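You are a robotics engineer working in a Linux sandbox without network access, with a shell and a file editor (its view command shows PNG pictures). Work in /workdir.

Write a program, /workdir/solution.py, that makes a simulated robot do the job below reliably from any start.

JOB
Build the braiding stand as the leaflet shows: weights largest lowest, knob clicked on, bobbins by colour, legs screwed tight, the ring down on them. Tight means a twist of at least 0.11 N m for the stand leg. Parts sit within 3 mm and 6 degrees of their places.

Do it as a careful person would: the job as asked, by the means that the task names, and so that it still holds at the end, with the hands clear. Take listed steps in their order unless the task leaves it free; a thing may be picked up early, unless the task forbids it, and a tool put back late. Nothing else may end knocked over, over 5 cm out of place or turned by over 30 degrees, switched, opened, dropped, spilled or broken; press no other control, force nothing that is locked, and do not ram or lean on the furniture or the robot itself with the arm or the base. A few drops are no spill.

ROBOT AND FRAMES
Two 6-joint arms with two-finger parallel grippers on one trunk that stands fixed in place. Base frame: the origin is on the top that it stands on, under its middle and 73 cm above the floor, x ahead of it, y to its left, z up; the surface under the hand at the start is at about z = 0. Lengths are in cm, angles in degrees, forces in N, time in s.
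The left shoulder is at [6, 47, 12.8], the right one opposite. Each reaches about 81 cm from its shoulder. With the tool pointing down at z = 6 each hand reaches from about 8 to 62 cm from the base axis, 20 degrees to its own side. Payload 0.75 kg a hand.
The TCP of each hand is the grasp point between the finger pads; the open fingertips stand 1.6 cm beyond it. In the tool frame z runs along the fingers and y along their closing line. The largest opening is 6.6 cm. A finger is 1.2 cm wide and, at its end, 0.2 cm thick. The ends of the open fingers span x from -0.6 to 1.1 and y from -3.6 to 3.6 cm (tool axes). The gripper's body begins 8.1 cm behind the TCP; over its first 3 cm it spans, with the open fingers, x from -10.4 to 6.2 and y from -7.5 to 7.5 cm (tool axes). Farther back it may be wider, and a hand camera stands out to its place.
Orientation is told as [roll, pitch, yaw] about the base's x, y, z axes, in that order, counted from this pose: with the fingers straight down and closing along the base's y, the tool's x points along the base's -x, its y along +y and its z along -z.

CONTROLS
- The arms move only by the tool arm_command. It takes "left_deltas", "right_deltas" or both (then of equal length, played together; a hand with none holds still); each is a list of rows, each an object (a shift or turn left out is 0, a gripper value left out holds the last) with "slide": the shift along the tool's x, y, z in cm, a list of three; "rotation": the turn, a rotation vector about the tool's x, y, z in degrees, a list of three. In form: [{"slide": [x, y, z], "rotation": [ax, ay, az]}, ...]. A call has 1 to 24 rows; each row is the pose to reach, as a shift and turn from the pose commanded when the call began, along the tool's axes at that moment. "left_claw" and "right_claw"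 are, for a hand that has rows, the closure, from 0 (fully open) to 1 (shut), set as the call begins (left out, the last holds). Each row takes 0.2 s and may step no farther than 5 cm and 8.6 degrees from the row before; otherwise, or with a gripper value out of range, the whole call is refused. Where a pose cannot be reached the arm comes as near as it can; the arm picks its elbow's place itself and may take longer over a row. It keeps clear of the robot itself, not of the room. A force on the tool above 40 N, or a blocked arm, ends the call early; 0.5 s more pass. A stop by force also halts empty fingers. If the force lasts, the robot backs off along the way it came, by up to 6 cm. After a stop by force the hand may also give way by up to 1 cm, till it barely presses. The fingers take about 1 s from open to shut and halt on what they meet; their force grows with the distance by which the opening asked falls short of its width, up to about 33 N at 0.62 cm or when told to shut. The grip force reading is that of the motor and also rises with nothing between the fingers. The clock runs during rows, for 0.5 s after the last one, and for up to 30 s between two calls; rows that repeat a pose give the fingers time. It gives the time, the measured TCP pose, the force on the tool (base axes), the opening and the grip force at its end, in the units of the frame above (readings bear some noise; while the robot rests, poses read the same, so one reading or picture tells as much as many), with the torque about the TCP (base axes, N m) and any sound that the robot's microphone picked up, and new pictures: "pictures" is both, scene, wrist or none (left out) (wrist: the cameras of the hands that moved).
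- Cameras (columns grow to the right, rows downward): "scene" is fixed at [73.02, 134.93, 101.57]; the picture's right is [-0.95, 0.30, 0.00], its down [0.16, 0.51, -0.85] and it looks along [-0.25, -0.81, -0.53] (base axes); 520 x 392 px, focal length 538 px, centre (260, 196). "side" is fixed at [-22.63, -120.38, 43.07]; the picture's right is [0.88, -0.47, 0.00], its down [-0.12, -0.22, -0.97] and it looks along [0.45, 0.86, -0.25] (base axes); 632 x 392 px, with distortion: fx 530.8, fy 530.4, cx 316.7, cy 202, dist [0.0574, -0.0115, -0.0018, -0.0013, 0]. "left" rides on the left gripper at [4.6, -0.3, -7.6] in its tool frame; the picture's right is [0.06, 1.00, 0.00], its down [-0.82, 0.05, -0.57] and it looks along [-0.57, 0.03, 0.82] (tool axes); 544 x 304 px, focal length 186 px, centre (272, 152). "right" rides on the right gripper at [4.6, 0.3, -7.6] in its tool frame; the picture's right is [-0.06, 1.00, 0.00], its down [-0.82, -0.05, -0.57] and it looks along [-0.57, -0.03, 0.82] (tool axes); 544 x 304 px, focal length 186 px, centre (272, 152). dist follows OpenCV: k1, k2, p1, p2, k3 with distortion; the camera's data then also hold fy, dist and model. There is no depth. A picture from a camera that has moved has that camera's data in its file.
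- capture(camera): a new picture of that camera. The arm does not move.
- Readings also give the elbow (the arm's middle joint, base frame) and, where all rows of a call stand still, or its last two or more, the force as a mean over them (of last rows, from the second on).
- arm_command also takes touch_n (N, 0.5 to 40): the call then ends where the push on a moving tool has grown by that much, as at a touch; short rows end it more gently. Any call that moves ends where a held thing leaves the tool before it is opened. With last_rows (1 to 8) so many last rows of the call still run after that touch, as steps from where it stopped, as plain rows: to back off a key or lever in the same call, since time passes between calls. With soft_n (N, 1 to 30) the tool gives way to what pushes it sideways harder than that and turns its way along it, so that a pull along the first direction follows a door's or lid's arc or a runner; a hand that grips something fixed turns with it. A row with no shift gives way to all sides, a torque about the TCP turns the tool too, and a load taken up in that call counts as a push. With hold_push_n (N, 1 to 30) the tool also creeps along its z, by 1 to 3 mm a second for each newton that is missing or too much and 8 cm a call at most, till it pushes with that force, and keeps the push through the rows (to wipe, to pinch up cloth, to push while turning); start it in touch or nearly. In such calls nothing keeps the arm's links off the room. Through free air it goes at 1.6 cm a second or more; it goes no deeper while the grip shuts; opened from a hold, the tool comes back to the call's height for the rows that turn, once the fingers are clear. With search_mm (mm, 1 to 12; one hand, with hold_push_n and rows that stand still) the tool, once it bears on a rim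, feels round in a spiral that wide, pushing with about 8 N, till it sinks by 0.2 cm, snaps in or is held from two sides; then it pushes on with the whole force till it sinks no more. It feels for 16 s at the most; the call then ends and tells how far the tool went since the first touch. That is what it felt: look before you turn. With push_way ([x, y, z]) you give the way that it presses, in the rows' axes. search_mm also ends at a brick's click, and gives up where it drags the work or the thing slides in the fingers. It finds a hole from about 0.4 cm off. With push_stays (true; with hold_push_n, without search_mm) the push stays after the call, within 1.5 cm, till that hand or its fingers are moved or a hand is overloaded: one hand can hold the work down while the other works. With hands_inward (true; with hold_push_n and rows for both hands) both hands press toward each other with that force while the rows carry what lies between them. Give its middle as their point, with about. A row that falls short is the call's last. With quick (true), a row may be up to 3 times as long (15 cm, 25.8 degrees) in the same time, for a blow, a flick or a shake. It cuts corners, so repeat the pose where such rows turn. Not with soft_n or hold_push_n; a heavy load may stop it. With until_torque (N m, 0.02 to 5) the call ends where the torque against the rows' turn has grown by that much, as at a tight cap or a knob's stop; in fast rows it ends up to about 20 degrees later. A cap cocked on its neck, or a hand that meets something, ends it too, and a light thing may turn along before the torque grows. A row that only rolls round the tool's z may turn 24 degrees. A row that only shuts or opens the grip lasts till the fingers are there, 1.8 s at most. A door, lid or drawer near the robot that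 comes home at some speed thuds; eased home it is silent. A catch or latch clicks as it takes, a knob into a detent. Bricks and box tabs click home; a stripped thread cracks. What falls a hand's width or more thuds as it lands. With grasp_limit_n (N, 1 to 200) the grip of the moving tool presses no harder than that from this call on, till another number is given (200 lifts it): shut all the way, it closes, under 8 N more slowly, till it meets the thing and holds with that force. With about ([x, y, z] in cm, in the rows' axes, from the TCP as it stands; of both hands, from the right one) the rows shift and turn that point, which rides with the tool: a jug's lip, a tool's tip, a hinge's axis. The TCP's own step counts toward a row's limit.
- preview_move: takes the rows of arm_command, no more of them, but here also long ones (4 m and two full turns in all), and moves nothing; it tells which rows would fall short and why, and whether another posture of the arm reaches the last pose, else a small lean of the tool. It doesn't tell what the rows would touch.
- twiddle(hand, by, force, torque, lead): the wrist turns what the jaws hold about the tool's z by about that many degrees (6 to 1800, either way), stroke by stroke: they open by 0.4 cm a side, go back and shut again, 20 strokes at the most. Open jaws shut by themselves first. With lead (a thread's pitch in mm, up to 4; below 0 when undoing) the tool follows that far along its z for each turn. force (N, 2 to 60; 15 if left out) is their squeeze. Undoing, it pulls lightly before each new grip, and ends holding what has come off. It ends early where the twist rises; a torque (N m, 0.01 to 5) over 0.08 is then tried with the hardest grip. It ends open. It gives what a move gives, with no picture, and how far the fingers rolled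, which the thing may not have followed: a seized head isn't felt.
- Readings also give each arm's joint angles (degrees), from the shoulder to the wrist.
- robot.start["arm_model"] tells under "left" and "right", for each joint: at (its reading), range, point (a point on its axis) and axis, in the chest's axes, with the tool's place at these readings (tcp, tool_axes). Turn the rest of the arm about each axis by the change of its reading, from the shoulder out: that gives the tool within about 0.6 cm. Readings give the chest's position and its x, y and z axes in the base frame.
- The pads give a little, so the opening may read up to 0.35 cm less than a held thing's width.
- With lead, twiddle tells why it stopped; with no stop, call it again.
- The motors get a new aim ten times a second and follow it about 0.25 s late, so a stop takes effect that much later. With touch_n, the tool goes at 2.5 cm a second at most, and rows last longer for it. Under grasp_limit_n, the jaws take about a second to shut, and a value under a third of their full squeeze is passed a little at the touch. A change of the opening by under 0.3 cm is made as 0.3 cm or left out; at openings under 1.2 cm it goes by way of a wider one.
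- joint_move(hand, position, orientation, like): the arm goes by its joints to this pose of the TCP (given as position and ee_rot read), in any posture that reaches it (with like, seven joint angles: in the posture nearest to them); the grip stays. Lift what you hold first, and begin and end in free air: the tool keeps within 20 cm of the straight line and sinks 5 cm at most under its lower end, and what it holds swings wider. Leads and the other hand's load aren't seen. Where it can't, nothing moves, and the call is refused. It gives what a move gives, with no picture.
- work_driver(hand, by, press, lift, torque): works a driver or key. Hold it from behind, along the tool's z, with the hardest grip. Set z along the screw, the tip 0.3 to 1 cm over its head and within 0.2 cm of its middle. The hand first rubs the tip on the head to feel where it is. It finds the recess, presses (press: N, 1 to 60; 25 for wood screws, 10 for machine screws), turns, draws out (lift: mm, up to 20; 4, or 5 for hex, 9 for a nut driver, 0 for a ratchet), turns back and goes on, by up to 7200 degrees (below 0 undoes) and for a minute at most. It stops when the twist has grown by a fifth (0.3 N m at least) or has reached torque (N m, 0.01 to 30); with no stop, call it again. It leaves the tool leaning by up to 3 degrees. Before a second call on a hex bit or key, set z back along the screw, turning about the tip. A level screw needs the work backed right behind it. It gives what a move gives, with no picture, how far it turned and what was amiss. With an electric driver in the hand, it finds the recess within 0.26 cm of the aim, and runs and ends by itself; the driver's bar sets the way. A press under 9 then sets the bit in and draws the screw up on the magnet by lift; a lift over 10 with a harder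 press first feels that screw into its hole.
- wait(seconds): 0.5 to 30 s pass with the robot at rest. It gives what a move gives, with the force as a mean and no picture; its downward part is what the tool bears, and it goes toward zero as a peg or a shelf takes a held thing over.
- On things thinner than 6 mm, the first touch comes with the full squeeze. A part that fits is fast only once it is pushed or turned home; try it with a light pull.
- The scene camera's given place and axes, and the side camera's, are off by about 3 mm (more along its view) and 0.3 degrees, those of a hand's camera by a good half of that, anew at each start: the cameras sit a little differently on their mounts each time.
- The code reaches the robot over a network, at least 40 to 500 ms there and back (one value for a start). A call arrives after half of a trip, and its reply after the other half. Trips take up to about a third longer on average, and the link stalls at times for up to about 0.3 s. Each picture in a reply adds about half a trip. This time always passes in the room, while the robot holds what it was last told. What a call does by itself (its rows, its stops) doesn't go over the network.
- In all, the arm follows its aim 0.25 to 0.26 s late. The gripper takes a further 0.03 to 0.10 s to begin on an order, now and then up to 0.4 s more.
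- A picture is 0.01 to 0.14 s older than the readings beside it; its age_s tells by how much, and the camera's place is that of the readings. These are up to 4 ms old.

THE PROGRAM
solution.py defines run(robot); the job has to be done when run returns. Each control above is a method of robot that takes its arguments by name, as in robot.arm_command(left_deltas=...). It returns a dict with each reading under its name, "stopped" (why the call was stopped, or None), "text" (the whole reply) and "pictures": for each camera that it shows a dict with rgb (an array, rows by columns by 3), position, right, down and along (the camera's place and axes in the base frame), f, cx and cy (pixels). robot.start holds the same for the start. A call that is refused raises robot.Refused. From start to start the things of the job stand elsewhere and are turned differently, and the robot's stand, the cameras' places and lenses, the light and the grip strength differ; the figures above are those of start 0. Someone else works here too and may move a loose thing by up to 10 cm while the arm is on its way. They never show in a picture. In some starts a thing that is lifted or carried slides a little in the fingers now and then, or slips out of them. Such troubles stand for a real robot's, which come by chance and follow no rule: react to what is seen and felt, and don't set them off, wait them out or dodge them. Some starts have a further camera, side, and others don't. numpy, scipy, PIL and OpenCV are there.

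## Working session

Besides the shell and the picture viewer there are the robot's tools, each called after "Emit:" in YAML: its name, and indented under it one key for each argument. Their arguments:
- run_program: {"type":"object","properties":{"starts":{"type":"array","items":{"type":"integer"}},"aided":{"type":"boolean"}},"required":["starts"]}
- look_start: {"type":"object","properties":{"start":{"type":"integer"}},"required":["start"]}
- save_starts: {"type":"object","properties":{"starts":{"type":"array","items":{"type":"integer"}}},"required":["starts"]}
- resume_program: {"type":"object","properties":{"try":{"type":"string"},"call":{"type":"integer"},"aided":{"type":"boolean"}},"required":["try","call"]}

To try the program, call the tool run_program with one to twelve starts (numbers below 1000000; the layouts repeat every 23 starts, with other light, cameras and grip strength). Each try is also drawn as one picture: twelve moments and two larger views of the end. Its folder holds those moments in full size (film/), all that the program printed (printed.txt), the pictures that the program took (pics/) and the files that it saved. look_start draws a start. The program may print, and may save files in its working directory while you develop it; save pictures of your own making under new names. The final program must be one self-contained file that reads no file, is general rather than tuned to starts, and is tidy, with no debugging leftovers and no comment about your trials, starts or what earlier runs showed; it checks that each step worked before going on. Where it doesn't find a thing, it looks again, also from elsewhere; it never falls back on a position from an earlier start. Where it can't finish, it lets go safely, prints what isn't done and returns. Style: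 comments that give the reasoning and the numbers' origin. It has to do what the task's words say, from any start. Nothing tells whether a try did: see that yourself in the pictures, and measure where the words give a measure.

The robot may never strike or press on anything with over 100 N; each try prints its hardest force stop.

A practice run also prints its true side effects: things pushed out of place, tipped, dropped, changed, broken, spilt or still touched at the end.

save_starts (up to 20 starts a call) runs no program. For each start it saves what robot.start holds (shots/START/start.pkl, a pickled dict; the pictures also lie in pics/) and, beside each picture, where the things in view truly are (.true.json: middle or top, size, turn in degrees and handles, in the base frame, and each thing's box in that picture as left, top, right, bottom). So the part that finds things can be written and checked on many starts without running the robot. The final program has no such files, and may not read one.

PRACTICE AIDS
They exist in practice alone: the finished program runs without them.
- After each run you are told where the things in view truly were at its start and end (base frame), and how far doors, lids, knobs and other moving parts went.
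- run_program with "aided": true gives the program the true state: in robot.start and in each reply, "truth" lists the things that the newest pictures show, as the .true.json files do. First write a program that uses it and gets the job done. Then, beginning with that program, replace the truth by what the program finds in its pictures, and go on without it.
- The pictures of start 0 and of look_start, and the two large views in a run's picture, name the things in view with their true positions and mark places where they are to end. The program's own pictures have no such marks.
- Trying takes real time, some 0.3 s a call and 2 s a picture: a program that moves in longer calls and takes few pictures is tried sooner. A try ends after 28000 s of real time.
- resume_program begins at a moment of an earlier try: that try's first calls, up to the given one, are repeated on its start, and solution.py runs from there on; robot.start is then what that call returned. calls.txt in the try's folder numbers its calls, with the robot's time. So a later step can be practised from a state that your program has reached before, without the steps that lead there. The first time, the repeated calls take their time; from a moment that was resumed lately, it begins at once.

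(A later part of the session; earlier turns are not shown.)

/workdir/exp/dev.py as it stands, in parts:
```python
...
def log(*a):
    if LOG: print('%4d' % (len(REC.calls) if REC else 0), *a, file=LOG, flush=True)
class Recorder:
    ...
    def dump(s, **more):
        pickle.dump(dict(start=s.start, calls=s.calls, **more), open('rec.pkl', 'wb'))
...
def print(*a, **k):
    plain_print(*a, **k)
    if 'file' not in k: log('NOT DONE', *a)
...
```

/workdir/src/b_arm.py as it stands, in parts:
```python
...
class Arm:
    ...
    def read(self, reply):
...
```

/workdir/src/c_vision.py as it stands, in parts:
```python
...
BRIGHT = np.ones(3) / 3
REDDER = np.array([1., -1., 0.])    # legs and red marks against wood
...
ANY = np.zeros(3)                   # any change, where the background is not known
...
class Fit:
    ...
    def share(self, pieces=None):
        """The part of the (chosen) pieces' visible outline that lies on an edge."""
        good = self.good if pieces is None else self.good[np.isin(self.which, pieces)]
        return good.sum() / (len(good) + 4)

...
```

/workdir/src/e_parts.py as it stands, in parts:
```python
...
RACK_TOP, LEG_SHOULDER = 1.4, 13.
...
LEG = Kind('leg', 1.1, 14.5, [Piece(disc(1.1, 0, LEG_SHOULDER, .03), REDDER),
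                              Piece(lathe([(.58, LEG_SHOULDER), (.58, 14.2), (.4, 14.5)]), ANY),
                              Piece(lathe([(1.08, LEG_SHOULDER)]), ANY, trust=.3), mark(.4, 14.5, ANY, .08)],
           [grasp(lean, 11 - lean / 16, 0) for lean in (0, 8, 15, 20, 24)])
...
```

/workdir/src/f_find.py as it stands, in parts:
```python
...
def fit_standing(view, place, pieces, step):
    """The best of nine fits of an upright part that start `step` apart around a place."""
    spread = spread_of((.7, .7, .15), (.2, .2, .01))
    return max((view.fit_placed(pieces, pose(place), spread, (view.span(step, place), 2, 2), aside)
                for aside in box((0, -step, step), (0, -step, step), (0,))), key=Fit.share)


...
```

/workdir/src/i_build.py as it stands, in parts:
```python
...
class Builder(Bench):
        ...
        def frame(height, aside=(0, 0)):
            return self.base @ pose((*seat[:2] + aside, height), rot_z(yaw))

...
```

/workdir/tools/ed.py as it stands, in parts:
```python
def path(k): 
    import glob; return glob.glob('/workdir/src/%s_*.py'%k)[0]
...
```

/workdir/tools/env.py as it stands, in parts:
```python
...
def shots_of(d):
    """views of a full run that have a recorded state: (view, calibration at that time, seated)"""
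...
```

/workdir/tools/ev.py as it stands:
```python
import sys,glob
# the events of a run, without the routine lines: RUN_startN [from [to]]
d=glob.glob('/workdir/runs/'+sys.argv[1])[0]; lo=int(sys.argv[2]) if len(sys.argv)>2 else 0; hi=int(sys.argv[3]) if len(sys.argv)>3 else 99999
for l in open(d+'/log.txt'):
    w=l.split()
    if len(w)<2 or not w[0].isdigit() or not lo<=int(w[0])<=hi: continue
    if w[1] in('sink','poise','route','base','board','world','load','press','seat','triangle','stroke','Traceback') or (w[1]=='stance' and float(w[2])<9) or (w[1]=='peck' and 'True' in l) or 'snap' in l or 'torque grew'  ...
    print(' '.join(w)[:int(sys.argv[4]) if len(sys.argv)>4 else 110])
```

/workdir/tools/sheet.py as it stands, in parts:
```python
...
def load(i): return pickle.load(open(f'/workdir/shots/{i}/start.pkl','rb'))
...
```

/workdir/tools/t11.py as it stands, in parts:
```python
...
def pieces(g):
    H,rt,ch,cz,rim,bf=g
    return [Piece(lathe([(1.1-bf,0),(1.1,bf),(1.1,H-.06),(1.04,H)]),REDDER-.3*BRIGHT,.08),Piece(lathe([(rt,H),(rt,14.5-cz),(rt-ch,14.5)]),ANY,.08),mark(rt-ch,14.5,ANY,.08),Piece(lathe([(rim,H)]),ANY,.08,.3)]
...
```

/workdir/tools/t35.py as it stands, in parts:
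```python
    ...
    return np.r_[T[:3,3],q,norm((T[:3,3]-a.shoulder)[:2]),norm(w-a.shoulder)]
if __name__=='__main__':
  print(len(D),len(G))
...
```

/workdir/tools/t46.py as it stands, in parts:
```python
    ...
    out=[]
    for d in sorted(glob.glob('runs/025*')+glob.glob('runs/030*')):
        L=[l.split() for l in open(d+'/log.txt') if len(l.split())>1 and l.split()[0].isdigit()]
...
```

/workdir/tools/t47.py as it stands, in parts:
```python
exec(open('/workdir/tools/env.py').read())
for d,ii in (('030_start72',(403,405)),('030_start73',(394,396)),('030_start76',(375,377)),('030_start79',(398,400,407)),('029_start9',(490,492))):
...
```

```bash
cd /workdir && cat exp/dev.py exp/drop2.py; python3 tools/ev.py 031_start83 420 560; cat > tools/t48.py <<'EOF'
exec(open('/workdir/tools/env.py').read())
import pickle,os,copy
# close looks at standing legs: share for colour variants of the leg's body
if not os.path.exists('/tmp/legpre.pkl'):
    out=[]
    for d in sorted(glob.glob('runs/030*')+glob.glob('runs/031*')):
        L=[l for l in open(d+'/log.txt') if len(l.split())>1 and l.split()[0].isdigit()]
        close={}
        for l in L:
            w=l.split()
            if w[1]=='close' and w[2]=='leg': close.setdefault(int(w[0]),np.array(l[l.index('[')+1:l.index(']')].split(),float))
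        try:
          for v,C,se in shots_of(d):
            if v.tag=='pre' and v.i in close:
                out.append((d[5:],v.i,v.rgb,v.focal,v.centre,v.fingers,v.camera.copy(),close[v.i]))
        except Exception as e: print(d,e)
    pickle.dump(out,open('/tmp/legpre.pkl','wb'))
out=pickle.load(open('/tmp/legpre.pkl','rb')); print(len(out))
class V2(View):
    @property
    def camera(s): return s.cam
def mk(o):
    v=V2.__new__(V2); _,v.i,v.rgb,v.focal,v.centre,v.fingers,v.cam,place=o
    v.log=np.log(v.rgb.astype(np.float32)+10); v.hidden=v.fingers
    return v
body=LEG.pieces[0]
variants={'red':REDDER,'old':REDDER-.3*BRIGHT,'any':ANY}
if __name__=='__main__':
  R={}
  for name,col in variants.items():
    body.colour=col
    R[name]=[fit_standing(mk(o),np.r_[o[-1][:2],RACK_TOP],LEG.pieces,.6) for o in out]
  for k,o in enumerate(out):
    print(o[0],o[1],o[-1],' '.join('%s %.2f %d %s'%(n,R[n][k].share(),R[n][k].count,R[n][k].frame[:3,3]) for n in R))
EOF
python3 tools/t48.py > /tmp/t48.txt; head -130 /tmp/t48.txt | cut -c1-170
```

```text
# ================================================================ development only
import pickle, time, traceback
np.set_printoptions(precision=2, suppress=True, linewidth=200)
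LOG = open('log.txt', 'w') if 'NOLOG' not in globals() else None
REC = None
def log(*a):
    if LOG: print('%4d' % (len(REC.calls) if REC else 0), *a, file=LOG, flush=True)
class Recorder:
    def __init__(s, robot):
        s.robot, s.start, s.Refused, s.calls = robot, robot.start, robot.Refused, []
    def __getattr__(s, name):
        f = getattr(s.robot, name)
        def call(**kw):
            r = f(**kw); slim = dict(r)
            if r.get('pictures'):
                slim['pictures'] = {k: {**p, 'rgb': cv2.imencode('.png', p['rgb'], [cv2.IMWRITE_PNG_COMPRESSION, 1])[1]} for k, p in r['pictures'].items()}
            s.calls.append((name, kw, slim))
            if r.get('stopped') or r.get('heard'): log('** stopped:', r.get('stopped'), 'heard:', r.get('heard'))
            return r
        return call
    def dump(s, **more):
        pickle.dump(dict(start=s.start, calls=s.calls, **more), open('rec.pkl', 'wb'))
STATES = {}
def shot(view, tag, *models, s=2):
    if not LOG: return
    o = cv2.resize(view.rgb, None, fx=s, fy=s, interpolation=cv2.INTER_CUBIC)
    for frame, pieces in models:
        for p in pieces:
            c = carry(frame, in_front(frame, p.corners))
            if len(c) < 3: continue
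            h = cv2.convexHull(view.pixels(c).astype(np.float32))
            cv2.polylines(o, [(((h + .5) * s - .5).clip(-3e4, 3e4) * 16).astype(np.int32)], True, (0, 0, 255), 1, cv2.LINE_AA, 4)
    cv2.imwrite('s%04d_%s.jpg' % (len(REC.calls), tag), o[..., ::-1], [cv2.IMWRITE_JPEG_QUALITY, 90])
    import copy
    STATES[len(REC.calls)] = dict(state=BUILDER.calibration.state.copy(), spread=BUILDER.calibration.spread.copy(), held=view.arm.held, load=view.arm.load and view.arm.load.name, seated=[(k.name, p) for k, p in BUILDER.seated])
def show_world(b):
    if not LOG: return
    o = np.full((800, 560, 3), 255, np.uint8); f = lambda p: (int(60 + p[0] * 6), int(370 - p[1] * 6))
    for x, y, r, t in sorted(b.obstacles().tolist(), key=lambda c: c[3]):
        if r < 100: cv2.circle(o, f((x, y)), max(1, int(r * 6)), (int(max(0, 230 - t * 8)),) * 3, -1)
    for p in b.loose:
        if p.worth > .5: cv2.putText(o, '%s%.0f' % (p.kind.name[:3], p.worth * 100), f(p.place), 0, .4, (0, 0, 255))
    cv2.imwrite('s%04d_world.jpg' % len(REC.calls), o)
    log('world', [(p.kind.name, p.place.round(1).tolist(), round(float(p.worth), 2)) for p in b.loose if p.worth > .55])
plain_run, plain_init, plain_print = run, Builder.__init__, print
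def noted_init(s, robot):
    global BUILDER
    BUILDER = s; plain_init(s, robot)
Builder.__init__ = noted_init
def print(*a, **k):
    plain_print(*a, **k)
    if 'file' not in k: log('NOT DONE', *a)
def run(robot):
    global REC
    REC = Recorder(robot); t0 = time.time()
    try:
        plain_run(REC); log('DONE')
    except Exception:
        log(traceback.format_exc()); plain_print(traceback.format_exc()[-400:])
    finally:
        log('real %.0f cpu %.0f' % (time.time() - t0, time.process_time())); REC.dump(states=STATES)

# ---- development: deliberate drops on the way, to practise the recovery
plain_take, plain_install, plain_build = Builder.take, Builder.install, Builder.build
def noted_install(self, kind, seat, top):
    self.dropping = self.rng.random() < (.25 if kind in WEIGHTS else .6 if kind is KNOB else 0 if kind is RING else .35)
    self.goal = (seat, top)
    return plain_install(self, kind, seat, top)
def dropping_take(self, part, move):
    if not plain_take(self, part, move): return False
    if not self.dropping: return True
    self.dropping = False; arm, rng, kind = move.arm, self.rng, part.kind
    r = rng.random(); frac = 0 if r < .25 else 1 if r > .85 else rng.uniform(.3, .85)
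    seat, top = self.goal
    goal = raised(move.target, top + 2 - seat[2]) @ move.hold
    stops = [arm.q] + find_route(arm, goal, self.obstacles(), 0)
    fine = np.vstack([np.linspace(a, b, 30) for a, b in zip(stops, stops[1:])])
    xy = np.array([arm.chain(q)[0][:2, 3] for q in fine]); s = np.r_[0, np.cumsum(norm(np.diff(xy, axis=0), axis=1))]
    at = lambda d: fine[min(len(fine) - 1, np.searchsorted(s, d))]
    if frac: arm.tour([at(s[-1] * frac * t) for t in (.1, .3, .5, .7, 1)])
    if frac == 1:
        self.look_at_load(arm); arm.straight(self.tool_for(arm, raised(move.target, top + .5 - seat[2])))
    aims = [arm.aim] * 4 if frac == 1 else [at(s[-1] * frac + 2.5 * k) + arm.middle for k in (1, 2, 3, 3)] if frac else [q + arm.middle for q in plumb_line(arm, arm.tool(), (.5, 1, 1.5, 1.5))]
    with suppress(Failure): arm.send(aims, **{arm.side + '_claw': max(0, 1 - (kind.width + .7) / OPEN)})
    log('DROP', kind.name, '%.2f' % frac, arm.tool()[:3, 3])
    arm.reply['stopped'] = 'the held thing left the tool'
    raise Failure('dropped on purpose')
def seeded_build(self):
    global KIT
    self.rng = np.random.default_rng(int(abs(self.left.q[0] * 100 + self.right.q[0] * 1000)))
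    if 'w' in SKIP: KIT = KIT[5:]; self.click_knob = lambda: None
    if 'b' in SKIP: KIT = [k for k in KIT if k not in BOBBINS.values()]
    plain_build(self)
Builder.take, Builder.install, Builder.build = dropping_take, noted_install, seeded_build
424 FAILURE the base is not where it was
443 INSTALL blue bobbin [ 9.21 -3.1 2.2 ]
443 move 0.2 relay 0.2 [ 44.75 -29.71 -0.02] 0
443 right lean 0 [23.75 22.83 98.55 0.28 58.24 -6.35] [63.45 40.69 62.65 0.28 76.14 31.75]
447 close blue bobbin 0.92 306 [ 44.66 -29.61 0.15] 0
447 close blue bobbin 0.91 304 [ 44.66 -29.61 0.15] 0
455 grip 2.78 [-0.06 0. 0.01 -0. -1.08 0. ]
474 INSTALL leg [4. 4. 2.2]
474 move 0.0 relay 0.0 [23. 26.5 1.4] 0
474 left lean 0 [-51.04 -13.53 125.25 2.54 67.47 26.48] [-54.22 32.69 60.71 2.54 85.76 7.22]
479 close leg 0.36 44 [22.51 26.62 1.41] 0
500 stray [27.81 20.12 0.01] 0.59 224 90
500 stray [31.18 20.21 -0.01] 0.58 186 90
500 move 0.1 relay 0.1 [22.5 32.5 1.4] 0
500 left lean 0 [-42.03 -22.77 133.27 2.54 68.7 50.49] [-54.22 32.69 60.71 2.54 85.76 7.22]
502 close leg 0.61 74 [22.35 32.21 1.51] 0
508 grip 2.05 [-0.18 0. 0.1 -0. -0.94 -0. ]
528 TIGHTEN left [ -54.1 32.98 63.43 2.54 82.72 -148.18]
102
030_start69 459 [14.86 16.68  1.22] red 0.55 89 [14.66 16.54  1.47] old 0.77 126 [14.77 16.59  1.35] any 0.83 133 [14.79 16.65  1.31]
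030_start69 538 [16.14 21.83  1.32] red 0.58 95 [16.01 21.74  1.48] old 0.80 131 [16.15 21.81  1.33] any 0.86 141 [16.17 21.85  1.3 ]
030_start69 646 [18.84 32.07  1.25] red 0.50 69 [18.83 32.2   1.46] old 0.73 98 [18.85 32.05  1.26] any 0.79 108 [18.85 32.05  1.26]
030_start69 722 [17.51 26.87  1.25] red 0.60 74 [17.47 26.95  1.39] old 0.89 109 [17.51 26.85  1.25] any 0.89 108 [17.52 26.83  1.23]
030_start70 438 [20.14 35.59  1.41] red 0.70 105 [20.11 35.68  1.53] old 0.91 134 [20.16 35.61  1.41] any 0.90 133 [20.16 35.56  1.35]
030_start70 521 [19.32 30.24  1.41] red 0.69 99 [19.32 30.31  1.49] old 0.88 126 [19.33 30.27  1.41] any 0.88 127 [19.32 30.23  1.36]
030_start70 601 [18.53 24.95  1.45] red 0.74 105 [18.53 25.    1.52] old 0.89 127 [18.54 24.96  1.44] any 0.91 129 [18.52 24.93  1.42]
030_start70 678 [17.8  19.67  1.47] red 0.78 99 [17.79 19.7   1.5 ] old 0.90 112 [17.79 19.68  1.48] any 0.90 114 [17.79 19.66  1.45]
030_start71 487 [23.3  30.59  1.5 ] red 0.72 106 [23.3  30.67  1.59] old 0.88 129 [23.33 30.6   1.5 ] any 0.88 127 [23.32 30.54  1.43]
030_start71 560 [16.45 16.    1.48] red 0.55 88 [16.43 15.96  1.54] old 0.83 134 [16.44 15.98  1.48] any 0.90 146 [16.45 16.    1.47]
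030_start71 641 [18.64 20.93  1.44] red 0.59 82 [18.64 20.97  1.52] old 0.80 109 [18.68 20.92  1.43] any 0.80 110 [18.67 20.92  1.43]
030_start71 720 [20.91 25.89  1.46] red 0.61 78 [20.91 25.89  1.46] old 0.88 112 [20.91 25.9   1.46] any 0.88 112 [20.9  25.88  1.44]
030_start72 494 [23.99 34.72  1.56] red 0.59 92 [23.99 34.75  1.61] old 0.71 111 [24.   34.72  1.56] any 0.84 131 [24.   34.71  1.52]
030_start72 581 [22.14 29.65  1.49] red 0.54 74 [22.14 29.69  1.56] old 0.79 106 [22.16 29.65  1.48] any 0.84 113 [22.16 29.65  1.49]
030_start72 658 [18.6  19.42  1.46] red 0.59 73 [18.6  19.44  1.5 ] old 0.82 101 [18.59 19.43  1.46] any 0.79 97 [18.59 19.42  1.46]
030_start72 743 [20.36 24.69  1.42] red 0.68 84 [20.36 24.71  1.45] old 0.91 113 [20.35 24.69  1.42] any 0.90 112 [20.35 24.68  1.41]
030_start73 502 [12.3  23.04  1.3 ] red 0.60 85 [12.26 23.06  1.43] old 0.79 110 [12.31 23.04  1.32] any 0.79 110 [12.3  23.03  1.32]
030_start73 580 [13.32 17.58  1.49] red 0.76 93 [13.24 17.78  1.43] old 0.86 105 [13.26 17.76  1.4 ] any 0.88 107 [13.26 17.76  1.4 ]
030_start73 659 [14.16 12.5   1.35] red 0.75 93 [14.17 12.52  1.41] old 0.85 105 [14.17 12.5   1.36] any 0.86 106 [14.17 12.49  1.35]
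030_start73 740 [11.34 28.46  1.38] red 0.57 71 [11.32 28.49  1.42] old 0.76 93 [11.35 28.46  1.38] any 0.77 94 [11.34 28.45  1.37]
030_start74 630 [20.42 25.38  1.4 ] red 0.74 90 [20.41 25.4   1.44] old 0.84 103 [20.41 25.39  1.4 ] any 0.84 103 [20.41 25.38  1.39]
030_start74 714 [20.64 30.8   1.46] red 0.75 94 [20.64 30.84  1.48] old 0.85 106 [20.64 30.82  1.45] any 0.85 107 [20.63 30.81  1.44]
030_start74 797 [20.89 36.27  1.45] red 0.67 82 [20.88 36.3   1.46] old 0.85 105 [20.87 36.3   1.45] any 0.85 105 [20.87 36.29  1.45]
030_start74 874 [20.73 41.76  1.47] red 0.65 81 [20.71 41.75  1.47] old 0.88 109 [20.71 41.79  1.47] any 0.89 110 [20.72 41.78  1.45]
030_start75 469 [25.39 22.28  1.4 ] red 0.57 89 [25.43 22.24  1.44] old 0.77 121 [25.38 22.28  1.41] any 0.85 134 [25.36 22.28  1.42]
030_start75 554 [23.82 27.09  1.48] red 0.31 45 [24.36 27.73  1.38] old 0.56 84 [23.77 27.2   1.36] any 0.58 88 [23.76 27.21  1.4 ]
030_start75 631 [20.64 37.65  1.3 ] red 0.51 71 [20.6  37.7   1.41] old 0.77 105 [20.7  37.68  1.27] any 0.76 104 [20.7  37.66  1.25]
030_start75 719 [22.2  32.54  1.31] red 0.69 82 [22.17 32.57  1.36] old 0.88 105 [22.2  32.55  1.29] any 0.88 105 [22.21 32.52  1.26]
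030_start76 461 [15.41 18.32  1.49] red 0.61 100 [15.37 18.24  1.6 ] old 0.89 144 [15.39 18.31  1.49] any 0.93 151 [15.39 18.32  1.5 ]
030_start76 544 [17.98 23.09  1.46] red 0.76 103 [17.99 23.12  1.5 ] old 0.91 124 [18.   23.09  1.46] any 0.90 123 [17.99 23.1   1.47]
030_start76 628 [20.54 27.87  1.45] red 0.73 89 [20.54 27.89  1.48] old 0.85 105 [20.54 27.88  1.45] any 0.82 100 [20.54 27.89  1.48]
030_start76 712 [23.13 32.75  1.48] red 0.58 73 [23.15 32.74  1.45] old 0.83 105 [23.12 32.77  1.46] any 0.85 106 [23.12 32.74  1.44]
030_start77 450 [27.58 32.38  1.3 ] red 0.61 95 [27.59 32.41  1.38] old 0.81 127 [27.59 32.38  1.3 ] any 0.83 130 [27.58 32.37  1.26]
030_start77 527 [18.18 19.19  1.38] red 0.88 119 [18.19 19.17  1.37] old 0.82 113 [18.19 19.17  1.38] any 0.88 121 [18.2  19.18  1.39]
030_start77 605 [21.31 23.61  1.36] red 0.86 103 [21.32 23.6   1.38] old 0.91 108 [21.32 23.59  1.36] any 0.89 108 [21.3  23.6   1.35]
030_start77 684 [24.32 28.07  1.33] red 0.63 78 [24.29 28.09  1.39] old 0.89 110 [24.32 28.08  1.34] any 0.89 110 [24.33 28.05  1.3 ]
030_start78 458 [13.97 26.6   1.44] red 0.85 116 [13.99 26.63  1.46] old 0.89 121 [13.98 26.62  1.44] any 0.90 122 [13.98 26.62  1.44]
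030_start78 537 [12.8  21.35  1.44] red 0.80 95 [12.73 21.34  1.47] old 0.87 103 [12.74 21.32  1.43] any 0.88 105 [12.74 21.32  1.45]
030_start78 617 [15.18 31.95  1.44] red 0.80 95 [15.19 31.98  1.47] old 0.88 105 [15.19 31.96  1.44] any 0.87 103 [15.19 31.96  1.44]
030_start78 689 [16.51 37.21  1.46] red 0.89 108 [16.5  37.26  1.51] old 0.90 108 [16.5  37.23  1.46] any 0.90 107 [16.51 37.19  1.41]
030_start79 553 [15.45 17.19  1.41] red 0.78 100 [15.43 17.2   1.43] old 0.90 115 [15.44 17.19  1.41] any 0.90 115 [15.44 17.19  1.41]
030_start79 639 [13.46 22.23  1.43] red 0.76 95 [13.46 22.25  1.47] old 0.90 112 [13.45 22.23  1.43] any 0.91 112 [13.45 22.23  1.43]
030_start79 712 [11.41 27.51  1.4 ] red 0.71 91 [11.4  27.52  1.45] old 0.91 117 [11.4  27.51  1.4 ] any 0.90 116 [11.41 27.51  1.42]
030_start79 793 [ 9.42 32.56  1.38] red 0.66 81 [ 9.42 32.58  1.43] old 0.84 103 [ 9.42 32.56  1.37] any 0.87 106 [ 9.42 32.55  1.36]
030_start80 464 [20.2  36.05  1.49] red 0.65 100 [20.15 36.13  1.61] old 0.87 134 [20.19 36.04  1.49] any 0.89 136 [20.22 36.01  1.44]
030_start80 540 [21.75 30.96  1.46] red 0.73 101 [21.74 31.    1.5 ] old 0.92 126 [21.74 30.98  1.46] any 0.92 128 [21.75 30.95  1.41]
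030_start80 616 [23.26 25.68  1.55] red 0.71 100 [23.26 25.72  1.6 ] old 0.82 116 [23.26 25.7   1.55] any 0.83 118 [23.24 25.68  1.52]
030_start80 705 [24.74 20.54  1.51] red 0.79 100 [24.73 20.58  1.5 ] old 0.90 112 [24.73 20.57  1.46] any 0.90 114 [24.73 20.55  1.44]
031_start81 481 [25.65 36.67  1.5 ] red 0.63 99 [25.66 36.68  1.5 ] old 0.85 129 [25.73 36.58  1.35] any 0.85 128 [25.74 36.51  1.27]
031_start81 561 [24.9  31.34  1.4 ] red 0.70 97 [24.91 31.34  1.4 ] old 0.91 124 [24.93 31.3   1.34] any 0.88 120 [24.93 31.26  1.27]
031_start81 641 [24.3  25.94  1.32] red 0.80 111 [24.26 25.95  1.48] old 0.90 126 [24.27 25.93  1.42] any 0.88 123 [24.26 25.92  1.43]
031_start81 714 [23.58 20.78  1.47] red 0.83 103 [23.59 20.78  1.47] old 0.90 113 [23.59 20.77  1.43] any 0.90 111 [23.58 20.75  1.4 ]
031_start82 499 [13.34 21.95  1.48] red 0.79 112 [13.18 22.32  1.43] old 0.83 118 [13.2  22.33  1.45] any 0.81 115 [13.21 22.34  1.5 ]
031_start82 522 [14.67 17.12  1.45] red 0.87 124 [14.66 17.12  1.43] old 0.94 132 [14.65 17.09  1.37] any 0.84 119 [14.67 17.12  1.43]
031_start82 596 [54.49 21.03  0.03] red 0.52 74 [54.45 20.39  1.46] old 0.52 74 [54.45 20.39  1.46] any 0.52 74 [54.45 20.39  1.46]
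031_start82 620 [13.29 22.16  1.52] red 0.88 96 [13.25 22.28  1.37] old 0.88 96 [13.23 22.27  1.35] any 0.83 89 [13.23 22.27  1.37]
031_start82 695 [10.28 32.85  1.48] red 0.85 105 [10.25 32.84  1.46] old 0.90 110 [10.27 32.84  1.44] any 0.81 100 [10.28 32.84  1.44]
031_start82 768 [11.81 27.53  1.53] red 0.77 96 [11.75 27.64  1.45] old 0.88 109 [11.75 27.6   1.38] any 0.83 103 [11.75 27.58  1.34]
031_start83 479 [22.51 26.62  1.41] red 0.59 74 [22.58 26.8   1.45] old 0.76 94 [22.58 26.8   1.45] any 0.68 84 [22.57 26.72  1.44]
031_start83 502 [22.35 32.21  1.51] red 0.67 81 [22.35 32.25  1.42] old 0.81 99 [22.37 32.22  1.36] any 0.84 103 [22.37 32.22  1.37]
031_start83 602 [21.87 43.01  1.45] red 0.61 74 [21.86 43.01  1.48] old 0.80 98 [21.88 43.03  1.48] any 0.87 107 [21.9  43.04  1.5 ]
031_start83 698 [22.01 37.56  1.38] red 0.64 79 [22.05 37.62  1.42] old 0.89 109 [22.08 37.61  1.35] any 0.89 109 [22.08 37.6   1.34]
031_start83 792 [22.45 26.6   1.44] red 0.41 46 [22.51 26.72  1.48] old 0.85 93 [22.57 26.83  1.4 ] any 0.86 94 [22.56 26.82  1.4 ]
031_start83 824 [22.54 26.93  1.38] red 0.69 68 [22.59 26.82  1.4 ] old 0.85 83 [22.59 26.81  1.38] any 0.85 84 [22.59 26.81  1.38]
031_start84 458 [12.06 14.02  1.48] red 0.61 88 [12.05 14.01  1.48] old 0.92 132 [12.04 14.08  1.41] any 0.91 133 [12.04 14.05  1.44]
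031_start84 538 [12.3  19.12  1.54] red 0.53 80 [12.29 19.12  1.53] old 0.76 113 [12.31 19.04  1.4 ] any 0.81 122 [12.31 19.06  1.44]
031_start84 618 [12.6  29.95  1.41] red 0.60 85 [12.65 29.96  1.41] old 0.76 107 [12.67 29.94  1.33] any 0.83 117 [12.67 29.95  1.37]
031_start84 697 [12.47 24.49  1.45] red 0.62 77 [12.46 24.5   1.45] old 0.82 102 [12.48 24.48  1.41] any 0.86 108 [12.48 24.49  1.46]
031_start85 461 [23.53 37.81  1.63] red 0.69 104 [23.55 37.84  1.64] old 0.91 137 [23.55 37.8   1.59] any 0.93 140 [23.58 37.73  1.5 ]
031_start85 541 [22.81 32.37  1.48] red 0.74 103 [22.79 32.42  1.6 ] old 0.91 127 [22.78 32.38  1.53] any 0.93 127 [22.77 32.33  1.46]
031_start85 618 [21.92 27.03  1.52] red 0.72 100 [21.91 27.04  1.52] old 0.88 122 [21.9  27.03  1.5 ] any 0.91 125 [21.89 27.    1.45]
031_start85 695 [21.07 21.67  1.53] red 0.78 98 [21.07 21.69  1.53] old 0.91 112 [21.05 21.68  1.52] any 0.92 113 [21.05 21.66  1.48]
031_start87 565 [15.96 33.84  1.82] red 0.76 119 [15.95 33.88  1.83] old 0.91 144 [15.97 33.86  1.8 ] any 0.92 145 [15.97 33.87  1.82]
031_start87 645 [16.9  28.35  1.66] red 0.74 104 [16.89 28.38  1.69] old 0.86 119 [16.89 28.35  1.65] any 0.87 120 [16.9  28.31  1.6 ]
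031_start87 723 [18.54 18.11  1.37] red 0.76 94 [18.75 17.72  1.55] old 0.89 109 [18.76 17.71  1.52] any 0.89 109 [18.75 17.7   1.52]
031_start87 746 [17.81 23.02  1.51] red 0.81 96 [17.8  23.05  1.53] old 0.87 103 [17.81 23.04  1.51] any 0.88 105 [17.8  23.04  1.52]
031_start87 818 [18.79 17.68  1.48] red 0.81 88 [18.76 17.82  1.52] old 0.85 93 [18.76 17.81  1.52] any 0.85 94 [18.77 17.81  1.52]
031_start88 467 [24.02 34.04  1.7 ] red 0.67 105 [24.02 34.05  1.7 ] old 0.88 137 [24.   33.99  1.64] any 0.88 134 [24.01 33.91  1.56]
031_start88 553 [22.26 28.78  1.67] red 0.72 115 [22.25 28.79  1.67] old 0.86 138 [22.23 28.78  1.67] any 0.89 142 [22.23 28.75  1.61]
031_start88 629 [20.47 23.54  1.64] red 0.74 105 [20.48 23.55  1.64] old 0.89 126 [20.48 23.54  1.61] any 0.89 127 [20.46 23.52  1.58]
031_start88 712 [18.79 18.36  1.61] red 0.76 97 [18.79 18.37  1.62] old 0.89 114 [18.8  18.35  1.58] any 0.89 113 [18.8  18.33  1.54]
031_start89 454 [10.78 32.62  1.52] red 0.71 112 [10.78 32.62  1.52] old 0.87 139 [10.78 32.5   1.39] any 0.90 143 [10.79 32.48  1.37]
031_start89 536 [16.8  17.48  1.48] red 0.74 115 [16.79 17.46  1.48] old 0.92 144 [16.8  17.49  1.42] any 0.91 141 [16.79 17.52  1.39]
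031_start89 617 [14.69 22.66  1.46] red 0.68 95 [14.71 22.67  1.47] old 0.90 123 [14.71 22.65  1.42] any 0.90 123 [14.7  22.64  1.41]
031_start89 693 [12.56 27.67  1.45] red 0.68 86 [12.62 27.74  1.44] old 0.89 112 [12.64 27.73  1.41] any 0.90 113 [12.65 27.72  1.38]
031_start89 716 [12.26 28.07  1.4 ] red 0.70 77 [12.6  27.74  1.48] old 0.89 97 [12.61 27.72  1.44] any 0.89 97 [12.62 27.72  1.43]
031_start89 877 [12.56 27.6   1.47] red 0.67 65 [12.6  27.72  1.43] old 0.84 81 [12.61 27.72  1.41] any 0.84 81 [12.62 27.71  1.39]
031_start90 434 [ 7.92 30.53  1.49] red 0.78 122 [ 7.92 30.52  1.48] old 0.92 142 [ 7.94 30.48  1.41] any 0.87 136 [ 7.96 30.5   1.46]
031_start90 512 [11.35 26.35  1.5 ] red 0.75 104 [11.34 26.38  1.52] old 0.92 127 [11.37 26.37  1.47] any 0.93 129 [11.36 26.36  1.48]
031_start90 586 [18.07 17.81  1.49] red 0.84 104 [18.07 17.83  1.49] old 0.91 113 [18.08 17.82  1.48] any 0.91 113 [18.08 17.81  1.47]
031_start90 670 [14.67 22.13  1.5 ] red 0.75 92 [14.69 22.15  1.5 ] old 0.86 105 [14.69 22.14  1.48] any 0.87 105 [14.68 22.13  1.46]
031_start91 660 [17.34 32.57  1.56] red 0.70 100 [17.35 32.59  1.56] old 0.86 122 [17.38 32.52  1.47] any 0.87 125 [17.4  32.44  1.39]
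031_start91 743 [18.34 27.26  1.5 ] red 0.62 92 [18.33 27.27  1.52] old 0.85 126 [18.37 27.18  1.38] any 0.83 122 [18.37 27.18  1.39]
031_start91 820 [19.04 22.03  1.44] red 0.65 92 [19.18 21.98  1.54] old 0.79 110 [19.21 21.96  1.47] any 0.76 106 [19.21 21.97  1.49]
031_start91 843 [20.13 16.69  1.53] red 0.73 101 [20.13 16.7   1.52] old 0.91 125 [20.16 16.67  1.46] any 0.88 122 [20.16 16.66  1.45]
031_start91 942 [19.28 22.01  1.44] red 0.81 88 [19.27 22.02  1.41] old 0.83 90 [19.27 22.02  1.41] any 0.83 89 [19.27 22.01  1.4 ]
031_start97 538 [20.41 25.47  1.4 ] red 0.73 89 [20.42 25.48  1.41] old 0.89 108 [20.43 25.46  1.35] any 0.89 110 [20.41 25.44  1.32]
031_start97 616 [20.62 30.97  1.46] red 0.69 86 [20.62 30.97  1.43] old 0.86 107 [20.63 30.96  1.39] any 0.86 107 [20.62 30.95  1.38]
031_start97 703 [20.85 36.43  1.42] red 0.65 81 [20.86 36.44  1.43] old 0.82 101 [20.85 36.45  1.41] any 0.82 101 [20.84 36.43  1.38]
031_start97 778 [21.27 41.97  1.38] red 0.62 79 [21.13 41.85  1.48] old 0.87 110 [21.12 41.92  1.46] any 0.89 112 [21.13 41.91  1.45]
031_start97 801 [21.18 41.91  1.4 ] red 0.62 69 [21.14 41.86  1.46] old 0.91 101 [21.13 41.92  1.46] any 0.91 101 [21.13 41.92  1.45]
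031_start97 833 [20.45 42.06  1.38] red 0.59 59 [21.14 41.87  1.46] old 0.84 85 [21.12 41.93  1.48] any 0.84 85 [21.12 41.92  1.48]
```

```bash
cd /workdir && python3 tools/ev.py 031_start83 780 2000 130 | head -40; echo; python3 tools/ev.py 031_start89 685 2000 130 | head -30; echo;  python3 tools/ev.py 031_start82 490 625 130; echo; python3 tools/ev.py 031_start87 715 820 130;
```

```text
790 stray [41.67 15.17 4.34] 0.64 69 91
790 stray [27.62 20.46 -0.01] 0.59 223 90
790 stray [31.01 20.57 0.07] 0.60 191 89
790 stray [20.82 14.08 2.21] 0.66 78 90
790 move inf relay 63.3 [20.82 14.08 2.21] 90
790 move 0.0 relay 0.0 [23. 26.5 1.4] 0
790 left lean 0 [-50.99 -13.51 125.21 2.5 67.54 -3.56] [-56.87 9.62 96.47 2.5 73.12 -10.96]
792 close leg 0.35 39 [22.45 26.6 1.44] 0
792 move inf relay 61.2 [20.82 14.08 2.21] 90
822 stray [36.42 20.72 0.02] 0.63 193 90
822 stray [32.35 20.61 0.02] 0.58 211 90
822 move inf relay 81.6 [36.42 20.72 0.02] 90
822 move 0.0 relay 0.0 [23. 26.5 1.4] 0
822 left lean 0 [-50.99 -13.51 125.21 2.5 67.54 -3.56] [-56.87 9.62 96.47 2.5 73.12 -10.96]
824 close leg 0.44 43 [22.54 26.93 1.38] 0
824 move inf relay 81.6 [36.42 20.72 0.02] 90
946 NOT DONE Not done: the leg was not found within reach
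946 NOT DONE Not mounted: leg, ring
947 DONE
947 real 1274 cpu 269

686 twist [0.16 0.17 0.22 0.25] 2.7
689 INSTALL leg [-4. -4. 2.2]
689 move 0.0 relay 0.0 [13. 27.5 1.4] 0
689 left lean 0 [-70.82 -25.22 134.94 -0.42 68.85 -22.37] [-63.33 31.81 61.98 -0.42 84.65 -13.32]
693 close leg 0.45 56 [12.56 27.67 1.45] 0
714 stray [38.41 8.56 0.15] 0.60 185 89
714 stray [29.28 8.72 0.12] 0.57 154 89
714 move 0.1 relay 0.1 [13. 28. 1.4] 0
714 left lean 0 [-70.34 -26.22 135.67 -0.42 69.13 -36.9 ] [-63.33 31.81 61.98 -0.42 84.65 -13.32]
716 close leg 0.38 41 [12.26 28.07 1.4 ] 0
716 move inf relay 77.5 [38.41 8.56 0.15] 90
874 move 0.0 relay 0.0 [13. 27.5 1.4] 0
874 left lean 0 [-70.82 -25.22 134.94 -0.42 68.85 -22.37] [-63.33 31.81 61.98 -0.42 84.65 -13.32]
877 close leg 0.47 47 [12.56 27.6 1.47] 0
877 NOT DONE Not done: the leg was not found within reach
877 NOT DONE Not mounted: leg, ring
878 DONE
878 real 1247 cpu 259

494 INSTALL leg [4. 4. 2.2]
494 move 0.4 relay 0.4 [13.5 22. 1.4] 0
494 left lean 8 [-73.31 -19.4 131.53 1.87 58.99 -1.03] [-52.25 31.36 63.88 1.03 75.9 5.19]
499 close leg 0.49 69 [13.34 21.95 1.48] 0
520 stray [53.99 18.95 0.55] 0.67 54 43
520 move 0.4 relay 0.4 [15. 17. 1.4] 0
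520 left lean 8 [-73.34 -9.36 122.12 1.87 58.35 -1.07] [-52.25 31.36 63.88 1.03 75.9 5.19]
522 close leg 0.87 123 [14.67 17.12 1.45] 0
528 grip 2.08 [-0.42 0. 0.01 0. -1.91 -0. ]
547 TIGHTEN left [ -52.66 38.45 53.52 2.19 87.04 -153.12]
589 twist [0.22 0.25 0.32 0.17] 2.4
592 INSTALL leg [ 4. -4. 2.2]
592 move 6.7 relay 6.7 [53.99 18.95 0.55] 43
592 left lean 24 [-28.88 26.93 82.23 -4.01 49.99 163.53] [-60.1 13.29 97.43 2.2 44.43 -3.22]
596 close leg 0.40 99 [54.49 21.03 0.03] 0
618 move 0.0 relay 0.0 [13.5 22.5 1.4] 0
618 left lean 0 [-73.17 -15.45 126.62 2.16 67.94 -1.1 ] [-60.09 27.29 69.32 2.16 82.46 11.82]
620 close leg 0.74 81 [13.29 22.16 1.52] 0

715 twist [0.21 0.21 0.17 0.14] 2.0
718 INSTALL leg [ 4. -4. 2.2]
718 move 0.2 relay 0.2 [18.5 18. 1.4] 0
718 left lean 0 [-65.82 -5.28 116.28 -2.17 68.75 18.53] [-59.91 34.91 56.13 -2.17 88.79 -3.3 ]
723 close leg 0.44 54 [18.54 18.11 1.37] 0
744 move 0.1 relay 0.1 [18. 23. 1.4] 0
744 left lean 0 [-62.57 -14.07 125.44 -2.17 68.36 6.77] [-59.91 34.91 56.13 -2.17 88.79 -3.3 ]
746 close leg 0.81 97 [17.81 23.02 1.51] 0
753 grip 2.08 [-0.47 0. -0.27 -0. -2.57 0. ]
770 TIGHTEN left [ -59.96 35.49 58.66 -2.14 85.75 -154.72]
811 twist [0.12 0.22 0.12 0.21] 2.6
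814 INSTALL leg [4. 4. 2.2]
814 move 0.0 relay 0.0 [19. 18. 1.4] 0
814 left lean 0 [-64.95 -4.62 115.86 -2.27 68.74 4.39] [-68.05 26.18 71.1 -2.27 82.62 3.28]
818 close leg 0.67 74 [18.79 17.68 1.48] 0
```

```bash
cd /workdir && python3 tools/ev.py 031_start86 0 400 150; grep -n "world" runs/031_start86/log.txt | cut -c1-900; ls runs/031_start86
```

```text
64 INSTALL largest weight [0. 0. 2.2]
64 move 1.4 relay 1.4 [ 8.89 -26.22 0.2 ] 0
64 right lean 8 [ 80.61 -17.39 152.24 4.12 36.03 -9.61] [ 66.7 40.43 63.91 6.21 67.48 -29.52]
66 close largest weight 0.96 237 [ 8.77 -26.19 0.18] 0
66 close largest weight 0.96 237 [ 8.77 -26.19 0.17] 0
66 close yellow bobbin 0.29 117 [ 8.55 -27.29 0.3 ] 0
66 close large weight 0.33 70 [ 8.42 -26.05 0.13] 0
66 close small weight 0.26 51 [ 8.05 -27.16 0.03] 0
66 close largest weight 0.18 46 [ 8.26 -26.58 -0. ] 0
66 close large weight 0.18 41 [ 8.15 -26.9 0. ] 0
66 close yellow bobbin 0.13 55 [ 8.34 -27.89 0.06] 0
73 grip 4.62 [-0.17 0. -0.16 -0. -1.58 -0. ]
91 INSTALL large weight [0. 0. 3.4]
91 move 4.7 relay 4.7 [ 59.44 -25.74 0. ] 0
91 right lean 22 [ 17.93 37.42 76.51 15.47 45.81 -33.37] [ 66.09 30.25 82.27 9.74 45.19 -18.21]
95 close large weight 0.93 138 [ 64.62 -23.7 -0.3 ] 0
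95 close yellow bobbin 0.51 150 [ 62.11 -25.45 -0.24] 0
95 close large weight 0.09 20 [ 59.9 -26.22 0.01] 0
95 move 45.5 relay 49.1 [ 64.62 -23.7 -0.3 ] 0
105 stray [ 18.26 -13.87 -0.01] 0.68 133 91
105 stray [ 17.27 -15.63 0.67] 0.63 107 17
105 stray [23.57 25.45 0.68] 0.71 78 83
105 stray [24.46 21.39 1. ] 0.68 63 63
105 stray [16.35 5.05 2.11] 0.63 56 75
105 stray [54.2 13.19 0.99] 0.66 240 53
105 stray [24.03 31.25 -0. ] 0.73 82 91
105 move inf relay 60.5 [24.03 31.25 -0. ] 90
105 move 45.5 relay 48.8 [ 64.62 -23.7 -0.3 ] 0
105 right lean 20 [ 26.98 59.75 33.86 -15.3 74.62 -118.79] [60.86 42.41 59.97 22.45 73.85 95.87]
110 close large weight 0.97 149 [ 64.75 -23.69 -0.46] 0
110 close large weight 0.97 149 [ 64.75 -23.69 -0.39] 0
110 close yellow bobbin 0.72 168 [ 64.8 -23.7 0.21] 0
110 close small weight 0.29 38 [ 64.49 -23.85 0.04] 0
112 ** stopped: stopped in row 3 (right hand): the force on the tool passed its limit at 40 N (the readings are from after the stop); the commanded po
112 FAILURE the right arm was stopped: stopped in row 3 (right hand): the force on the tool passed its limit at 40 N (the readings are from after the 
118 move 69.1 relay 72.4 [ 64.75 -23.69 -0.46] 0
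118 move inf relay 60.5 [24.03 31.25 -0. ] 90
153 move 75.3 relay 78.9 [ 64.86 -23.53 0.07] 0
200 move 75.2 relay 78.7 [ 64.87 -23.58 0.06] 0
254 move 71.2 relay 74.8 [ 64.76 -23.54 0.04] 0
254 right lean 20 [ 27.05 60.59 31.52 -15.21 76.06 -119.18] [60.73 42.5 59.79 22.44 73.92 95.94]
258 close large weight 0.98 217 [ 64.72 -23.68 -0.29] 0
258 close large weight 0.98 217 [ 64.72 -23.67 -0.3 ] 0
258 close yellow bobbin 0.48 174 [ 64.96 -23.92 0.05] 0
258 close small weight 0.33 62 [ 64.39 -23.73 -0.01] 0
268 grip 0.00 [-0.25 0. 0.57 0. -0.39 -0. ]
270 NOT DONE Not done: the large weight was not found within reach
270 NOT DONE Not mounted: large weight, small weight, smallest weight, knob, yellow bobbin, yellow bobbin, red bobbin, red bobbin, green bobbin, green
272 DONE
272 real 449 cpu 114
48:  64 world [('leg', [26.5, 30.0, 1.4], 0.82), ('leg', [26.5, 35.5, 1.4], 0.81), ('leg', [26.5, 40.5, 1.4], 0.81), ('leg', [26.0, 24.5, 1.4], 0.8), ('ring', [40.7, 31.8, -0.0], 1.0), ('smallest weight', [8.6, -9.3, -0.0], 0.92), ('largest weight', [8.9, -26.2, 0.2], 0.92), ('large weight', [59.4, -25.7, 0.0], 0.9), ('small weight', [41.0, -24.4, 0.0], 0.89), ('yellow bobbin', [46.1, -18.1, -0.1], 0.88), ('blue bobbin', [28.2, -17.3, 0.0], 0.88), ('red bobbin', [35.1, -21.5, 0.1], 0.88), ('yellow bobbin', [17.4, -14.6, -0.1], 0.88), ('red bobbin', [19.4, -36.5, -0.0], 0.87), ('green bobbin', [35.1, -30.7, 0.1], 0.87), ('knob', [50.1, -32.2, -0.0], 0.85), ('green bobbin', [38.8, -12.2, 0.0], 0.84), ('yellow bobbin', [40.4, -24.9, -0.1], 0.73), ('blue bobbin', [46.6, -43.5, 0.0], 0.71), ('yellow bobbin', [58.4, -25.7, 0.0], 0.7), ('small weight', [46.4, -17.8, -0.1], 0.66)]
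105: 105 world [('leg', [26.5, 30.0, 1.4], 0.82), ('leg', [26.5, 35.5, 1.4], 0.81), ('leg', [26.5, 40.5, 1.4], 0.81), ('leg', [26.0, 24.5, 1.4], 0.8), ('ring', [40.7, 31.8, -0.0], 1.0), ('red bobbin', [19.4, -36.5, -0.0], 0.87), ('green bobbin', [35.1, -30.7, 0.1], 0.87), ('blue bobbin', [46.6, -43.5, 0.0], 0.71), ('yellow bobbin', [58.4, -25.7, 0.0], 0.7), ('large weight', [64.6, -23.7, -0.3], 0.6), ('yellow bobbin', [46.2, -18.0, -0.1], 0.88), ('yellow bobbin', [39.8, -21.5, -0.0], 0.87), ('yellow bobbin', [17.4, -14.6, -0.1], 0.85), ('small weight', [41.0, -24.1, 0.0], 0.84), ('smallest weight', [8.6, -9.5, 0.0], 0.82), ('blue bobbin', [28.2, -17.0, -0.1], 0.82), ('green bobbin', [38.6, -12.0, -0.1], 0.8), ('knob', [50.0, -31.9, 0.0], 0.77), ('red bobbin', [34.9, -21.2, -0.1], 0.76), ('yellow bobbin', [35.0, -30.4, -0.1], 0.74), ('small weight', [35.8, -33.8, -0.0], 0.57), ('large wei
140: 153 world [('leg', [26.5, 30.0, 1.4], 0.82), ('leg', [26.5, 35.5, 1.4], 0.81), ('leg', [26.5, 40.5, 1.4], 0.81), ('leg', [26.0, 24.5, 1.4], 0.8), ('ring', [40.7, 31.8, -0.0], 1.0), ('large weight', [64.9, -23.5, 0.1], 0.91), ('smallest weight', [8.6, -9.3, 0.0], 0.91), ('small weight', [41.0, -24.4, 0.0], 0.89), ('yellow bobbin', [46.2, -18.1, -0.1], 0.89), ('red bobbin', [35.0, -21.5, 0.0], 0.88), ('yellow bobbin', [17.5, -14.6, -0.0], 0.88), ('blue bobbin', [28.2, -17.2, 0.0], 0.88), ('green bobbin', [35.0, -30.7, 0.1], 0.87), ('green bobbin', [38.6, -12.3, -0.0], 0.87), ('knob', [50.1, -32.2, -0.0], 0.86), ('blue bobbin', [46.7, -43.5, -0.0], 0.85), ('red bobbin', [19.3, -36.8, -0.1], 0.84), ('yellow bobbin', [40.4, -24.9, -0.1], 0.7), ('yellow bobbin', [62.5, -23.9, 0.0], 0.7), ('small weight', [46.5, -17.7, -0.1], 0.62), ('yellow bobbin', [39.8, -21.5, -0.0], 0.59)]
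166: 200 world [('yellow bobbin', [62.5, -23.9, 0.0], 0.7), ('leg', [26.5, 30.0, 1.4], 0.81), ('leg', [26.5, 40.5, 1.4], 0.8), ('leg', [26.5, 35.5, 1.4], 0.8), ('leg', [26.5, 24.0, 1.4], 0.79), ('ring', [40.7, 31.7, 0.1], 1.0), ('smallest weight', [8.6, -9.3, 0.0], 0.92), ('small weight', [41.0, -24.5, -0.1], 0.91), ('yellow bobbin', [46.1, -18.2, -0.1], 0.88), ('red bobbin', [35.0, -21.5, 0.1], 0.88), ('yellow bobbin', [17.5, -14.6, -0.1], 0.88), ('large weight', [64.9, -23.6, 0.1], 0.88), ('blue bobbin', [28.2, -17.3, 0.0], 0.88), ('green bobbin', [35.0, -30.7, 0.1], 0.86), ('knob', [50.1, -32.2, -0.0], 0.85), ('green bobbin', [38.6, -12.3, -0.0], 0.83), ('blue bobbin', [46.7, -43.5, 0.0], 0.82), ('red bobbin', [19.3, -36.7, -0.1], 0.71), ('yellow bobbin', [40.4, -24.9, -0.1], 0.7), ('small weight', [46.4, -17.8, -0.1], 0.66), ('yellow bobbin', [39.4, -20.6, -0.0], 0.63), ('smallest we
195: 254 world [('yellow bobbin', [62.5, -23.9, 0.0], 0.7), ('leg', [26.5, 24.0, 1.4], 0.81), ('leg', [26.5, 30.0, 1.4], 0.81), ('leg', [26.5, 35.5, 1.4], 0.8), ('leg', [26.5, 40.5, 1.4], 0.79), ('ring', [40.7, 31.7, 0.1], 1.0), ('small weight', [41.0, -24.4, -0.1], 0.94), ('smallest weight', [8.6, -9.3, 0.1], 0.93), ('large weight', [64.8, -23.5, 0.0], 0.89), ('yellow bobbin', [46.1, -18.1, -0.1], 0.89), ('red bobbin', [35.1, -21.4, 0.0], 0.89), ('blue bobbin', [28.1, -17.3, 0.1], 0.89), ('yellow bobbin', [17.4, -14.7, -0.1], 0.89), ('knob', [50.0, -32.1, -0.1], 0.88), ('green bobbin', [38.6, -12.4, 0.1], 0.88), ('blue bobbin', [46.7, -43.6, 0.0], 0.85), ('green bobbin', [35.0, -30.8, -0.0], 0.82), ('red bobbin', [19.2, -36.7, -0.1], 0.81), ('yellow bobbin', [40.2, -25.6, -0.1], 0.62), ('yellow bobbin', [39.8, -21.5, -0.0], 0.58)]
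calls.txt
film
film.png
log.txt
pics
printed.txt
rec.pkl
s0064_world.jpg
s0066_pre.jpg
s0076_load.jpg
s0078_load.jpg
s0088_load.jpg
s0095_pre.jpg
s0105_world.jpg
s0110_pre.jpg
s0153_world.jpg
s0200_world.jpg
s0254_world.jpg
s0258_pre.jpg
solution.py
```

```bash
cd /workdir && python3 - <<'EOF'
import cv2,numpy as np,glob
d='runs/031_start86/'
a=[cv2.imread(d+f) for f in ('s0095_pre.jpg','s0110_pre.jpg','s0258_pre.jpg')]
w=cv2.imread(d+'s0153_world.jpg'); w=cv2.resize(w,(426,608))
top=np.hstack([a[0],w]); 
b=np.hstack([cv2.resize(x,(757,423)) for x in a[1:]])
cv2.imwrite('view/a.png',np.vstack([top,b]))
EOF
ls runs/031_start86/film; python3 -c "
import cv2;print(cv2.imread('/workdir/runs/031_start86/film.png').shape)"; sed -n '108,116p' runs/031_start86/calls.txt | cut -c1-400
```

```text
00_0s.png
01_26s.png
02_52s.png
03_72s.png
04_96s.png
05_146s.png
06_186s.png
07_253s.png
08_316s.png
09_379s.png
10_477s.png
11_573s.png
(1000, 1280, 3)
108 233.0 s arm_command
109 234.3 s arm_command
110 234.4 s capture
111 236.5 s arm_command
112 237.6 s arm_command
113 239.0 s arm_command
114 241.5 s arm_command
115 242.5 s joint_move
116 248.3 s arm_command
```

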